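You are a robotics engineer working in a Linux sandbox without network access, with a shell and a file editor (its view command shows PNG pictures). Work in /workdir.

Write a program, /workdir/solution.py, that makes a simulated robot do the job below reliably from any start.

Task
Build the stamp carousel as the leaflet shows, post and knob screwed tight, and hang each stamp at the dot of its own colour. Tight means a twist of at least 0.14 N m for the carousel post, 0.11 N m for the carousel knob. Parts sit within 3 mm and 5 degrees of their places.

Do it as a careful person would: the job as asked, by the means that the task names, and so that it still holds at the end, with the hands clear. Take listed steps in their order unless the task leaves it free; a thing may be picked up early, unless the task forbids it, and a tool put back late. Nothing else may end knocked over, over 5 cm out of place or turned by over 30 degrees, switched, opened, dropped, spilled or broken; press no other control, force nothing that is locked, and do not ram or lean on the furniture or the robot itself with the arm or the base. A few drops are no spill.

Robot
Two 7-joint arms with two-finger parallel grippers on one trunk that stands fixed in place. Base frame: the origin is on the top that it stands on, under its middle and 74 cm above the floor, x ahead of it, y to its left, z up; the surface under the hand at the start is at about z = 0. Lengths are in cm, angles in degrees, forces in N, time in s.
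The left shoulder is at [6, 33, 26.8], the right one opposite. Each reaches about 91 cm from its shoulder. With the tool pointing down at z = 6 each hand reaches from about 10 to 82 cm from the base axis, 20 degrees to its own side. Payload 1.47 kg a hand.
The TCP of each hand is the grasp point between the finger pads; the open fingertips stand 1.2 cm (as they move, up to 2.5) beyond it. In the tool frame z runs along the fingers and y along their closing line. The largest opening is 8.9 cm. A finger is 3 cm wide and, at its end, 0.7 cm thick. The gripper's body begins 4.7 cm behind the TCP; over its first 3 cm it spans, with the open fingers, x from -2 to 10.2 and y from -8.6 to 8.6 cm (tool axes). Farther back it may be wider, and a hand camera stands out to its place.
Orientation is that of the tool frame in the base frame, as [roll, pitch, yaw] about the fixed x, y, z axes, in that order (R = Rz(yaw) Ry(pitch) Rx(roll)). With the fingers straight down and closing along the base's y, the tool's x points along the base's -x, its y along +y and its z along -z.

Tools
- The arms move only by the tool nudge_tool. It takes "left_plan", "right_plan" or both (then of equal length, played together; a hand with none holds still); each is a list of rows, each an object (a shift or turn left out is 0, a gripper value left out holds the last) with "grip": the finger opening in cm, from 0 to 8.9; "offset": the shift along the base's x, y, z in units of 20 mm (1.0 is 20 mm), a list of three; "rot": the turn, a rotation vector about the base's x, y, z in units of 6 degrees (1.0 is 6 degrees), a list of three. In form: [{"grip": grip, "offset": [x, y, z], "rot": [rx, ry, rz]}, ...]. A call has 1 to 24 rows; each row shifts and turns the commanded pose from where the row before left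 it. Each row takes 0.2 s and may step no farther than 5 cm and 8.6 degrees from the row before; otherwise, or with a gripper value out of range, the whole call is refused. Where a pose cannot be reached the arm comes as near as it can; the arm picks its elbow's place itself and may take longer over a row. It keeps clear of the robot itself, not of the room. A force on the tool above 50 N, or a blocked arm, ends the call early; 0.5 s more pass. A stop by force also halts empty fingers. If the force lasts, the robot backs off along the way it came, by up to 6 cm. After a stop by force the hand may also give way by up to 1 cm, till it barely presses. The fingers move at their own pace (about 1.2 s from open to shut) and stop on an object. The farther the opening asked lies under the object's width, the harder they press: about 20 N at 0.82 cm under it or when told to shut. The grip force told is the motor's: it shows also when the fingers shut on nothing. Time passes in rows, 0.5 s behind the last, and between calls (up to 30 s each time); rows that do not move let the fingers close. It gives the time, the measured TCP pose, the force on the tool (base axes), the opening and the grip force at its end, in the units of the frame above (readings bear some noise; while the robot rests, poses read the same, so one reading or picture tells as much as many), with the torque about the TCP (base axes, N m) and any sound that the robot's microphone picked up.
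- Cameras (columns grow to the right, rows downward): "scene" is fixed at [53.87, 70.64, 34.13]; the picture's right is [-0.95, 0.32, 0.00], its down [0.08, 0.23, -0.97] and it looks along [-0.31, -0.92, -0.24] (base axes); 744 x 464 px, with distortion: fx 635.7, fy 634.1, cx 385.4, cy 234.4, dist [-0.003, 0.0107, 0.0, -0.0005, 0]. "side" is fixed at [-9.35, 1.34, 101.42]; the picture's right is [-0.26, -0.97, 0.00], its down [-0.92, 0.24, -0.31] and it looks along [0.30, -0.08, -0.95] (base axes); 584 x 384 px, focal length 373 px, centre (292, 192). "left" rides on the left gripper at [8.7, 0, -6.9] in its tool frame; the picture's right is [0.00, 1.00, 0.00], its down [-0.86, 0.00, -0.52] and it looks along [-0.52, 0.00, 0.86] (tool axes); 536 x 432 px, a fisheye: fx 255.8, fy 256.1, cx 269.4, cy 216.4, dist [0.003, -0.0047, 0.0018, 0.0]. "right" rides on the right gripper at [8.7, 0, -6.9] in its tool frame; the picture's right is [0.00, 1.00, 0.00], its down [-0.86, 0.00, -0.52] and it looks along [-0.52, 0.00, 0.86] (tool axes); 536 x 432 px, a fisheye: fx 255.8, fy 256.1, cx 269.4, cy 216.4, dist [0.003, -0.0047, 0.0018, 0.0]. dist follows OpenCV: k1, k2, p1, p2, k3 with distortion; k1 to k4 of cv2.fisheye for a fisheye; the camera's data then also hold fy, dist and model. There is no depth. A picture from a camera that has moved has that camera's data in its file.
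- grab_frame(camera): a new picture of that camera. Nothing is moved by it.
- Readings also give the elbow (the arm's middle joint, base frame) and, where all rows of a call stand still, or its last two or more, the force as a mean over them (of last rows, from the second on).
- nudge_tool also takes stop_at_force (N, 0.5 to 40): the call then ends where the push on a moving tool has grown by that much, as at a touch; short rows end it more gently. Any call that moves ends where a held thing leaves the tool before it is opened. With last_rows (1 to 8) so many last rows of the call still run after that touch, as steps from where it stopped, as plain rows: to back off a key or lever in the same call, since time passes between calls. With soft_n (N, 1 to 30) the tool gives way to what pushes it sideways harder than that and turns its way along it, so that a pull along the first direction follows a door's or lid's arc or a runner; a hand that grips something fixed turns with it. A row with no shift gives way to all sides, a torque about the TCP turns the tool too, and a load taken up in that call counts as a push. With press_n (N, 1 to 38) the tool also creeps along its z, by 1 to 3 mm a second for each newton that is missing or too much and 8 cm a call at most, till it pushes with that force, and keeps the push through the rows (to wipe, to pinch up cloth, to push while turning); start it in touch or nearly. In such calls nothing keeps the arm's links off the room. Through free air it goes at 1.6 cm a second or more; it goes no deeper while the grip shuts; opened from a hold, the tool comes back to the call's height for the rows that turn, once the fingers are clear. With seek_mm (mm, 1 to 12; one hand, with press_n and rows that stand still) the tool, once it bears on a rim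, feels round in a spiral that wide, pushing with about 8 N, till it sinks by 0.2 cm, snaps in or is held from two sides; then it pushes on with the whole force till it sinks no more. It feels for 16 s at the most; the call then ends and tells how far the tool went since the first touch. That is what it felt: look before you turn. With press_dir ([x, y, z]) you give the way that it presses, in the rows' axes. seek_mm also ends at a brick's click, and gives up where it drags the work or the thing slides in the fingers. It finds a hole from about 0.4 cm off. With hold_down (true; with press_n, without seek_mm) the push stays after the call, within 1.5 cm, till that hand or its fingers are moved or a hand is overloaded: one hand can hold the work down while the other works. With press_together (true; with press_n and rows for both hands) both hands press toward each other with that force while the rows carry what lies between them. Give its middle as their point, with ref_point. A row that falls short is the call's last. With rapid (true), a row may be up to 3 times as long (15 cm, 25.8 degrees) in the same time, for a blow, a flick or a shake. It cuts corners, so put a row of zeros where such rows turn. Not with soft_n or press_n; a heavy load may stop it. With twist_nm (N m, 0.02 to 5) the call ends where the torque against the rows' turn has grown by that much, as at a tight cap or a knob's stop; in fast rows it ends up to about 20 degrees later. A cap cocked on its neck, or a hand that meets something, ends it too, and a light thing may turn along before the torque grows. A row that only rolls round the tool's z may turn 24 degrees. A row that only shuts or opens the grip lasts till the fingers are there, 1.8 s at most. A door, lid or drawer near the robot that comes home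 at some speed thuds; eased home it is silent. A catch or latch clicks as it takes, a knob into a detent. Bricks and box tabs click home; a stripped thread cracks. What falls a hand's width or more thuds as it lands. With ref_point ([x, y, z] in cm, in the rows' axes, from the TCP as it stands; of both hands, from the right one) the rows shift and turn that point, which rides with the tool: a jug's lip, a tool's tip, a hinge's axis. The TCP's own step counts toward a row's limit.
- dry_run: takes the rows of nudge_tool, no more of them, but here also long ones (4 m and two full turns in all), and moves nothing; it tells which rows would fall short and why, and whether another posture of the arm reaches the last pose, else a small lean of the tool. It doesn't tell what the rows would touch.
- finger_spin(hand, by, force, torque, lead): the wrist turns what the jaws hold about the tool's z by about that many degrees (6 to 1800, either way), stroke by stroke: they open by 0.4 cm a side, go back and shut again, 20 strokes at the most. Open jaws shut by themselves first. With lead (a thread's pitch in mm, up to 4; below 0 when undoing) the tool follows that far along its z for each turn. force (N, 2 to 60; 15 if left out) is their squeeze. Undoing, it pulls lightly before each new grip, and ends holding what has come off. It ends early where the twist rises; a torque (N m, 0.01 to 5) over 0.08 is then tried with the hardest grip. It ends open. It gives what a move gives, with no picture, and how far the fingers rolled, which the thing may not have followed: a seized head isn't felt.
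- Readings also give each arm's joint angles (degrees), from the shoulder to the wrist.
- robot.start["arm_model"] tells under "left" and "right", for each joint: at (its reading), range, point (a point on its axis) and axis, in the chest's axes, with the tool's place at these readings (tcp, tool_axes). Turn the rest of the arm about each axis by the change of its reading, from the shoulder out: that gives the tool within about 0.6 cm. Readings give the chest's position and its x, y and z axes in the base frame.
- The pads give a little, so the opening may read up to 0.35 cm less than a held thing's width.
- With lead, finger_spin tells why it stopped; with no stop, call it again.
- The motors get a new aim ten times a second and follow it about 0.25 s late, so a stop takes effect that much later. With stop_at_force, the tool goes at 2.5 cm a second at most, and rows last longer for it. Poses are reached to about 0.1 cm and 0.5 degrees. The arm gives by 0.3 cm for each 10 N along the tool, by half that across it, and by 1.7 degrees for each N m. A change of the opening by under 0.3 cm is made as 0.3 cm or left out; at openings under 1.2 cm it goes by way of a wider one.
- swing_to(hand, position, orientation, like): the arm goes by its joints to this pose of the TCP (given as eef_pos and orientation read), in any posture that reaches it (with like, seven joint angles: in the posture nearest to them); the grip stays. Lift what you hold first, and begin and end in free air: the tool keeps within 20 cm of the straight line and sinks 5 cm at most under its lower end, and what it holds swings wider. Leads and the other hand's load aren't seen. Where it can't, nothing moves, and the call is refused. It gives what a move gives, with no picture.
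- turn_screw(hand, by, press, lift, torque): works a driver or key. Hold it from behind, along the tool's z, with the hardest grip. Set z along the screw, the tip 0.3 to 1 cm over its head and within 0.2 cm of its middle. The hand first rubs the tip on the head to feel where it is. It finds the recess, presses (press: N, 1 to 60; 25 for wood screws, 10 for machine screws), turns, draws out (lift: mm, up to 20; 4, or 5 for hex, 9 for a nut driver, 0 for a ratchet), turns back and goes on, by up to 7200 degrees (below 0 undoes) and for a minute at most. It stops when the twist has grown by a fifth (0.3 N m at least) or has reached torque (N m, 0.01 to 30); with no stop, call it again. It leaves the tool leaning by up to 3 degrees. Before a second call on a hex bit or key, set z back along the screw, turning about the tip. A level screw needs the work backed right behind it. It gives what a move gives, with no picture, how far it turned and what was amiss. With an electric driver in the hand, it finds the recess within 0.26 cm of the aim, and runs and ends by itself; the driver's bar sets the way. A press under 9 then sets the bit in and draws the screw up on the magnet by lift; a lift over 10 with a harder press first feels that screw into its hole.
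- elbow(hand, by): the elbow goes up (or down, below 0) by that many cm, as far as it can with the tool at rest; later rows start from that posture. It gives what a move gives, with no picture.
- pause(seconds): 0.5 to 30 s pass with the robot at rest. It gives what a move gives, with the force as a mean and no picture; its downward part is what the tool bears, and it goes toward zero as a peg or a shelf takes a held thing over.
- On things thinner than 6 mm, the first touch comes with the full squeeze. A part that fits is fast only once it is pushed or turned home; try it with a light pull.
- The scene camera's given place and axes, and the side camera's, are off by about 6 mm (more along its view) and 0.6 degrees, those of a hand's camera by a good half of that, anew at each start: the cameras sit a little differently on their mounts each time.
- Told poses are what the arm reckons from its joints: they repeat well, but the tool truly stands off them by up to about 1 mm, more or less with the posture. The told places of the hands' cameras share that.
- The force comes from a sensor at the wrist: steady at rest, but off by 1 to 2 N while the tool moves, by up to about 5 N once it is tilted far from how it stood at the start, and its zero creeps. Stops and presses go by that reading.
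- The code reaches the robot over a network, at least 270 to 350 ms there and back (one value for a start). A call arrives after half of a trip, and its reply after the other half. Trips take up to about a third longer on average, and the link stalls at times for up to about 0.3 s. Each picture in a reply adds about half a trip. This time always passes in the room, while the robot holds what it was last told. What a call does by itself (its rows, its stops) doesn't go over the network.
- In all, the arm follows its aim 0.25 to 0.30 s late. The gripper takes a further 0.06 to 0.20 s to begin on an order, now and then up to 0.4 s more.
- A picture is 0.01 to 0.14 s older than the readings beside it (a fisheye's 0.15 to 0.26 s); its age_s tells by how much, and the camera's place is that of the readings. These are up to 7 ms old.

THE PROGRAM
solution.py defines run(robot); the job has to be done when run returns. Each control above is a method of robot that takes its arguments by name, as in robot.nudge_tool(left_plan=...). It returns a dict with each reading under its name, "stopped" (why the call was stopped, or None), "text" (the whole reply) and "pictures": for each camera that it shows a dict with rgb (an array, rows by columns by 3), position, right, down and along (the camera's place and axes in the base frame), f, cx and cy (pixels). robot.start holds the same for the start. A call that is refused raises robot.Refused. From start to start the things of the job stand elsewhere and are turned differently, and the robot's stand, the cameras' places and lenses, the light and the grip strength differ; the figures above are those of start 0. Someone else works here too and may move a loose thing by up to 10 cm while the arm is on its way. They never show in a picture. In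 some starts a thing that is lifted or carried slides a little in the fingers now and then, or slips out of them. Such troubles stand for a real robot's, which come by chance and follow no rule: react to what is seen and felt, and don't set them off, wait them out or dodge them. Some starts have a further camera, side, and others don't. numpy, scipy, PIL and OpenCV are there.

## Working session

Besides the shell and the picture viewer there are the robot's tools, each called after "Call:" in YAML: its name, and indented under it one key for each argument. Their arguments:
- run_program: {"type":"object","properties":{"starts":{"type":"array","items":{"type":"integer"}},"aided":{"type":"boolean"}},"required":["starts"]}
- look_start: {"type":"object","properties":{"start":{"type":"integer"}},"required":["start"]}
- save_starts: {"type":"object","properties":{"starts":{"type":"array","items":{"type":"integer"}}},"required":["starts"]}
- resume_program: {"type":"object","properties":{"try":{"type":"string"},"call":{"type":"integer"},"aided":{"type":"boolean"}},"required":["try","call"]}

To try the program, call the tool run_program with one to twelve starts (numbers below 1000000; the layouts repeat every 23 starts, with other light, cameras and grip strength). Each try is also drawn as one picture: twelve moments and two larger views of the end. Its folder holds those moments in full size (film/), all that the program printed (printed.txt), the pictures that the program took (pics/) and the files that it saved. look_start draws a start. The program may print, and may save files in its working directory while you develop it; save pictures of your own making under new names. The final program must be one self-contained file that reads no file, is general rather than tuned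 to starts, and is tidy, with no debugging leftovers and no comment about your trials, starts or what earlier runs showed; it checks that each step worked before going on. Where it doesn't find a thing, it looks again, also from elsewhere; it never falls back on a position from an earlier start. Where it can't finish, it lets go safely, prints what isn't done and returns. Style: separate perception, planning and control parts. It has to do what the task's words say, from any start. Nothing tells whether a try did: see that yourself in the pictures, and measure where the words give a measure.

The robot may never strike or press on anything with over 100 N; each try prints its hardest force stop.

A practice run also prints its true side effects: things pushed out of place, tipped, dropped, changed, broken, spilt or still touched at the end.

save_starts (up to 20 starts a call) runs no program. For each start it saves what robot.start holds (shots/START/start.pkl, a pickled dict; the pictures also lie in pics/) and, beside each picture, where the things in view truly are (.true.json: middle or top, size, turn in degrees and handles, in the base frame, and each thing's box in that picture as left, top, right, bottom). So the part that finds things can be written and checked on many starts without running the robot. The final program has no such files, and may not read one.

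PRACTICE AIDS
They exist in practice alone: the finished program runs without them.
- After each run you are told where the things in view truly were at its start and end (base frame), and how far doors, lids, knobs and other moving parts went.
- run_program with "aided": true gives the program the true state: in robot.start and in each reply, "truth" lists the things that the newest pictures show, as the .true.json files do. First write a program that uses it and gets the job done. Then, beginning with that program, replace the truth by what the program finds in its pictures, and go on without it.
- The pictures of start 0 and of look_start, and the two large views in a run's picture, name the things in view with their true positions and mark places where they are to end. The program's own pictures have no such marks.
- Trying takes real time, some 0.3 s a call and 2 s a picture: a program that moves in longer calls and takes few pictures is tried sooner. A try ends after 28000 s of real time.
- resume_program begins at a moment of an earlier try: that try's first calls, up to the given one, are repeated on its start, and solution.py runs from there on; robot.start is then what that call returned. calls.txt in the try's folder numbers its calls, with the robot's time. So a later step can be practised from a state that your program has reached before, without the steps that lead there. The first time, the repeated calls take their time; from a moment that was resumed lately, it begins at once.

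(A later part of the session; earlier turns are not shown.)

```bash
cd /workdir && cat dev/rec.py dev/pv.py dev/tr.sh dev/t_inhand.py dev/ed.py; ls; ls tries 2>/dev/null | tail -30
```

```text
import sys, pickle, time, traceback, io
_LOG=open('trace.txt','w',buffering=1)
def T(*a): _LOG.write('[%d] '%len(REC.calls)+' '.join(str(x) for x in a)+'\n')
_print=print
def print(*a): _print(*a); T('PRINT',*a)
np.set_printoptions(precision=2,suppress=True,linewidth=200)
class Recorder:
    def __init__(s, robot):
        s._r=robot; s.start=robot.start; s.Refused=robot.Refused; s.calls=[]; s.notes=[]
    def __getattr__(s,name):
        f=getattr(s._r,name)
        def call(**kw):
            try: r=f(**kw)
            except s.Refused as e:
                s.calls.append((name,kw,{'refused':str(e)})); T('REFUSED',name,str(e)[:120]); raise
            c={k:v for k,v in r.items() if k not in('pictures','text')}; c['pictures']={k:{a:b for a,b in v.items() if a!='rgb'} for k,v in r.get('pictures',{}).items()}
            s.calls.append((name,kw,c))
            if r.get('stopped') or r.get('heard') or name=='finger_spin' or 'seek_mm' in kw:
                T('  ~',name,'seek' if 'seek_mm' in kw else '',(r.get('stopped') or '')[:70],'heard',r.get('heard'),r.get('right_eef_pos'),r.get('right_contact_force'),{k:v for k,v in c.items() if not k.startswith(('left_','right_','chest','pictures','stopped','truth','heard','right joints','clock'))})
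            return r
        return call
    def save(s): pickle.dump(dict(start=s.start,calls=s.calls,notes=s.notes),open('log.pkl','wb'))
def _spy(cls,name,after=None,before=None):
    f=getattr(cls,name)
    def g(self,*a,**k):
        pre=before(self,*a,**k) if before else None
        r=f(self,*a,**k)
        if after: after(self,r,pre,*a,**k)
        return r
    setattr(cls,name,g)
def _P(p): return '%s y%.1f t%.1f'%(p.pos,p.yaw,p.tilt)
def _note(kind,t): REC.notes.append((len(REC.calls),kind,t.shape.name,t.pose.pos,t.pose.rot))
def _refit(self,r,pre,shape,pics):
    t=self.things[shape]
    if len(pics)<3 or not r: T('refit',shape.name,r,'d',t.pose.pos-pre.pose.pos,'yaw %.1f tilt %.1f sup %.2f paint %.2f lab %.2f'%(wrap(t.pose.yaw-pre.pose.yaw),t.pose.tilt,t.support,paint_match(t,pics,self.others(shape)),t.label)); _note('refit',t)
def _mounted(self,r,pre,shape,pics):
    t=self.things[shape]; d=self.seat(shape).inverse()@t.pose
    T('mounted',shape.name,r,'rel',d(shape.height/2*UP)-shape.height/2*UP,rotvec(d.rot),'sup %.2f paint %.2f'%(t.support,paint_match(t,pics,self.others(shape)))); _note('mounted',t)
_was=lambda self,shape,pics: self.things[shape]
_spy(Bench,'refit',_refit,_was); _spy(Bench,'refit_mounted',_mounted,_was)
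def _car(self,r,pre,pics,disc=None):
    d=disc or next((d for d in (SMALL_DISC,LARGE_DISC) if d in self.mounted),None)
    if d: _refit(self,r,pre[d],d,pics)
_spy(Bench,'refit_carousel',_car,lambda self,*a: dict(self.things))
_spy(Bench,'take_stock',lambda self,r,pre,*a: (T('stock: missing',[s.name for s in KIT if s not in self.things],'lying',[t.shape.name for t in self.others() if not t.stands],'changed',[(t.shape.name,_P(t.pose)) for t in self.others() if pre and (t.shape not in pre or pose_distance(t.pose,pre[t.shape].pose)>.5)],'leaflet %.1f'%self.room.leaflet.point[0]),[_note('stock',t) for t in self.others()]),lambda self,*a: dict(self.things))
def _looked(self,pic,pre):
    if self.load:
        d=self.load.pose@pre.pose.inverse(); g=np.array([0,0,PAD_DEPTH])
        T('inhand',self.load.shape.name,'d',d(g)-g,rotvec(d.rot),'sup %.2f'%self.load.support); _note('hand',pic.load[0])
_spy(Hand,'look',_looked,lambda self: self.load)
_spy(Hand,'take',None,lambda self,t,g,l: T('take',t.shape.name,_P(t.pose),'side %.0f lean %.0f'%(g.pose.yaw,np.degrees(np.arcsin(g.pose.rot[2,0])))))
_spy(Hand,'release',None,lambda self,t,mounted=False: T('release',t.shape.name,'off',self.held().pose.pos-t.pose.pos,'F',self.arm.force))
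_spy(Builder,'lower',lambda self,r,pre,stop: T('lower %.2f'%(r-SEAT[self.hand.load.shape]),'xy',(self.hand.held().pose.pos-self.bench.seat(self.hand.load.shape).pos)[:2],'F',self.arm.force,'M',self.arm.moment))
def _state(b): return dict(bench=b.bench,mount=b.hand.mount,load=b.hand.load,way_out=b.hand.way_out,tight=b.tight,stale=b.stale,aim=b.arm.aim,held=b.arm.held_width)
def _attempt(self,what,*a):
    T('=====',what,'cpu %.0f clock %s'%(time.process_time(),self.arm.reading.get('clock')))
    st=_state(self); st['bench']=dict(vars(self.bench)); st['mount']=self.hand.mount.error
    for k in('mount','aim'): st[k]=(st[k].pos,st[k].rot)
    b=st['bench']; st['bench']=dict(things={s.name:(t.pose.pos,t.pose.rot,t.label) for s,t in b['things'].items()},mounted=[s.name for s in b['mounted']],walls=[(w.point,w.facing) for w in b['room'].walls],leaflet=(b['room'].leaflet.point,b['room'].leaflet.facing),clutter=b['clutter'] and vars(b['clutter']))
    st['load']=st['load'] and (st['load'].shape.name,st['load'].pose.pos,st['load'].pose.rot); st['way_out']=[(p.pos,p.rot) for p in st['way_out']]; st['tight']=[s.name for s in st['tight']]
    REC.notes.append((len(REC.calls),'state',what,st))
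_spy(Builder,'attempt',None,_attempt)
_rest=Arm.rest
def _rest2(self,*a):
    fr=sys._getframe(1); w=fr.f_code.co_name=='wrench'
    if w: before=fr.f_locals['twist']()
    _rest(self,*a)
    if w: T('  wrench %.3f %.3f F'%(before,fr.f_locals['twist']()),self.force-fr.f_locals['idle_force'])
Arm.rest=_rest2
_run=run
def run(robot):
    global REC
    REC=r=Recorder(robot); t=time.process_time()
    try: _run(r)
    finally: r.save(); print('cpu %.0f s, calls %d'%(time.process_time()-t,len(r.calls)))
import sys; sys.path.insert(0,'/workdir/dev')
import pickle,glob,os,time
from cam import hs,vs,truth,start
from sol import *
np.set_printoptions(precision=2,suppress=True,linewidth=200)
class Fake:
    def __init__(s,start): s.start=start
def folder(n,s=None): return sorted(glob.glob(f'/workdir/runs/{n:03d}_start{"*" if s is None else s}'))[0]
def load(d,mount=None,first=True,only=None):
    "pictures of a run; each has .call"
    L=pickle.load(open(d+'/log.pkl','rb')); S=L['start']; mount=mount or Mount()
    r,l=Arm(Fake(S),'right'),Arm(Fake(S),'left'); mast=np.vstack([beads(*c,2.0) for c in MAST_CAPSULES])
    files=[f for f in sorted(glob.glob(d+'/pics/*_right.png'),key=lambda f:int(os.path.basename(f).split('_')[0])) if int(os.path.basename(f).split('_')[0])>0]
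    out=[]; k=0
    def add(data,i):
        p=Picture(data,r.pose,r.gap,mount,np.vstack([mast,l.spheres(),r.spheres(False)])); p.call=i; out.append(p)
    if first and 'right' in S.get('pictures',{}): add(S['pictures']['right'],0)
    for i,(name,kw,c) in enumerate(L['calls'],1):
        if 'right_eef_pos' in c: r.reading=l.reading=c
        if 'right' in c.get('pictures',{}):
            if only is None or only(i): add(dict(c['pictures']['right'],rgb=cv2.imread(files[k])[...,::-1]),i)
            k+=1
    return out,L
def bgr(pic,gain=170): return np.clip(pic.rgb[...,::-1]*gain,0,255).astype(np.uint8)
def draw(pic,things,others=(),zoom=4,size=None,at=None,gain=170,text=None):
    im=bgr(pic,gain)
    tr=[Trace(t,pic,[o for o in list(things)+list(others) if o is not t],3) for t in things]
    px=np.vstack([t.pixels for t in tr]+[np.zeros((0,2))])
    if size is None: c=pic.size/2; size=pic.size
    else: c=pic.project(np.array(at,float)) if at is not None else (px.min(0)+px.max(0))/2 if len(px) else pic.size/2
    size=np.broadcast_to(size,2); o=np.round(c-size/2)
    M=np.array([[zoom,0,-o[0]*zoom],[0,zoom,-o[1]*zoom]],float)
    im=cv2.warpAffine(im,M,tuple(int(a*zoom) for a in size),flags=cv2.INTER_CUBIC)
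    for t in tr:
        if not len(t.points): continue
        off,w=t.edges(.8)
        for p,k in zip(t.pixels,w): cv2.circle(im,tuple(int(v) for v in (p-o)*zoom*8),9 if zoom>2 else 5,(0,255,0) if k>.4 else (0,0,255),-1,cv2.LINE_AA,3)
    if text is not None: cv2.putText(im,str(text),(4,16),0,.55,(0,255,255),2)
    return im
def sheet(ims,n,name='a'): cv2.imwrite(f'/workdir/v/{name}.png',vs([hs(ims[i:i+n]) for i in range(0,len(ims),n)]))
def true_things(s):
    out={}
    for n,t in truth(s).items():
        x,y,_=t['centre']; z=t['foot_top_z'][0]; c=n.split()[0]
        if 'stamp' in n: out[c]=Thing(next(x for x in DISC_OF if x.name.startswith(c)),Pose.upright(x,y,z,t['yaw']-90))
        else:
            sh={'carousel':FOOT,'spacer':SPACER,'large':LARGE_DISC,'small':SMALL_DISC}[c]; out[sh.name]=Thing(sh,Pose.upright(x,y,z,t['yaw']))
    return out
SETS=[(19,s) for s in (0,1,2,3,4,5,6,7,8,9,11)]+[(18,15),(18,18)]
def calibrated(n,s):
    m=Mount(); a,b,c=pickle.load(open('/workdir/dev/cal.pkl','rb'))[s]; m.error=Pose(a,b); P,L=load(folder(n,s),m)
    return P,{k:Thing(t.shape,Pose(*c[k])) for k,t in true_things(s).items()}
BY={s.name:s for s in KIT}
def state_at(L,call):
    "things known at a call (from notes)"
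    things={}; mounted=set(); mount=Mount(); st=None
    for n in L['notes']:
        if n[0]>call: break
        if n[1]=='state':
            st=n[3]; things={BY[k]:Thing(BY[k],Pose(p,r),0,l) for k,(p,r,l) in st['bench']['things'].items()}; mount.error=Pose(*st['mount']); mounted={BY[k] for k in st['bench']['mounted']}
        elif n[1] in('refit','mounted','stock'): things[BY[n[2]]]=Thing(BY[n[2]],Pose(n[3],n[4]))
    return things,mounted,mount,st
def run_pics(n,s=None,calls=None):
    d=folder(n,s); L=pickle.load(open(d+'/log.pkl','rb')); mount=state_at(L,10**9)[2]
    P,L=load(d,mount,False,(lambda i:i in calls) if calls else None)
    for p in P:
        p.load=[Thing(BY[n[2]],Pose(n[3],n[4])) for n in L['notes'] if n[0]==p.call and n[1]=='hand']
    return P,L
def restore(L,call):
    "a Builder (no robot) as it was after that call"
    things,mounted,mount,st=state_at(L,call); b=Builder(Fake(L['start'])); B=b.bench; s=st['bench']
    B.things,B.mounted,B.calibrated=things,mounted,True
    B.room=Room(tuple(Line(*w) for w in s['walls']),Line(*s['leaflet']))
    if s['clutter']: B.clutter=Clutter.__new__(Clutter); vars(B.clutter).update(s['clutter'])
    b.hand.mount.error=mount.error; b.stale=False
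    c=next(c for _,_,c in L['calls'][call-1::-1] if 'right_eef_pos' in c); b.arm.reading=b.idle.arm.reading=c; b.arm.aim=b.arm.pose
    return b
def log(n,s=None): return pickle.load(open(folder(n,s)+'/log.pkl','rb'))
#!/bin/bash
# tr.sh run start from-pattern [lines]
f=$(ls -d /workdir/runs/$(printf %03d $1)_start$2)/trace.txt
sed -n "/$3/,\$p" $f | sed 's/ heard None//; s/{"right joints allow.*//; s/ stamp//; s/  */ /g; s/ lab 0.00//; s/stopped (right hand): //' | cut -c1-${5:-170} | head -${4:-60}
from pv import *
from collections import defaultdict
R=defaultdict(list)
for d in sorted(glob.glob('/workdir/runs/*')):
    n=int(os.path.basename(d)[:3]); s=int(d.split('start')[1])
    if n<int(sys.argv[1]): continue
    L=log(n,s); N=L['notes']; todo={}
    def tool(i):
        c=next(c for _,_,c in L['calls'][i-1::-1] if 'right_eef_pos' in c); return Pose(np.array(c['right_eef_pos']),Rotation.from_euler('xyz',c['right_orientation'],degrees=True).as_matrix())
    for k,m in enumerate(N):
        if m[1]=='hand' and N[k-1][1]=='refit' and N[k-1][2]==m[2]:
            pre=N[k-1]; shut=next(i for i in range(pre[0],m[0]) if L['calls'][i-1][1].get('right_plan')==[{'grip':0.0}])
            todo[m[0]]=Thing(BY[m[2]],tool(shut).inverse()@Pose(pre[3],pre[4]))
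    for p in run_pics(n,s,list(todo))[0]:
        p.load=[]; load_=todo[p.call]; thing,closing=load_.at(p.tool@load_.pose),p.tool.rot[:,1]; sh=thing.shape
        axis=unit(thing.pose.axis-(thing.pose.axis@closing)*closing); frame=Pose(p.tool((0,0,PAD_DEPTH)),np.column_stack([np.cross(closing,axis),closing,axis]))
        sw=np.degrees(.25/max(sh.handle.height,sh.radius)); row=[]
        for span in ((0,.06,.4,.5,min(sw,3),12 if sh.period else 0),(.9,.06,1.2,.5,9,12 if sh.period else 0)):
            f=fit(thing,[p],span,frame); D=frame.inverse()@f.pose@thing.pose.inverse()@frame
            row+=[D.pos[0],D.pos[2],rotvec(D.rot)[1],f.support]
        R['stamp' if sh in DISC_OF else sh.name].append(row+[n,s,p.call])
for k,v in R.items():
    A=np.array(v); print(k,len(A),'mean',A[:,:8].mean(0),'sd',A[:,:8].std(0))
    for r in (A if k!='stamp' else A[np.argsort(A[:,3]-A[:,7])[:4]]): print('   ',r[:4],r[4:8],r[8:].astype(int))
def sub(p,a,b):
    p='/workdir/'+p; s=open(p).read(); assert s.count(a)==1,(p,a,s.count(a)); open(p,'w').write(s.replace(a,b))
def cut(p,a,b,new):
    p='/workdir/'+p; s=open(p).read(); i=s.index(a); j=s.index(b,i) if b else len(s); open(p,'w').write(s[:i]+new+s[j:])
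dev
pics
runs
shots
solution.py
src
start0
v
```

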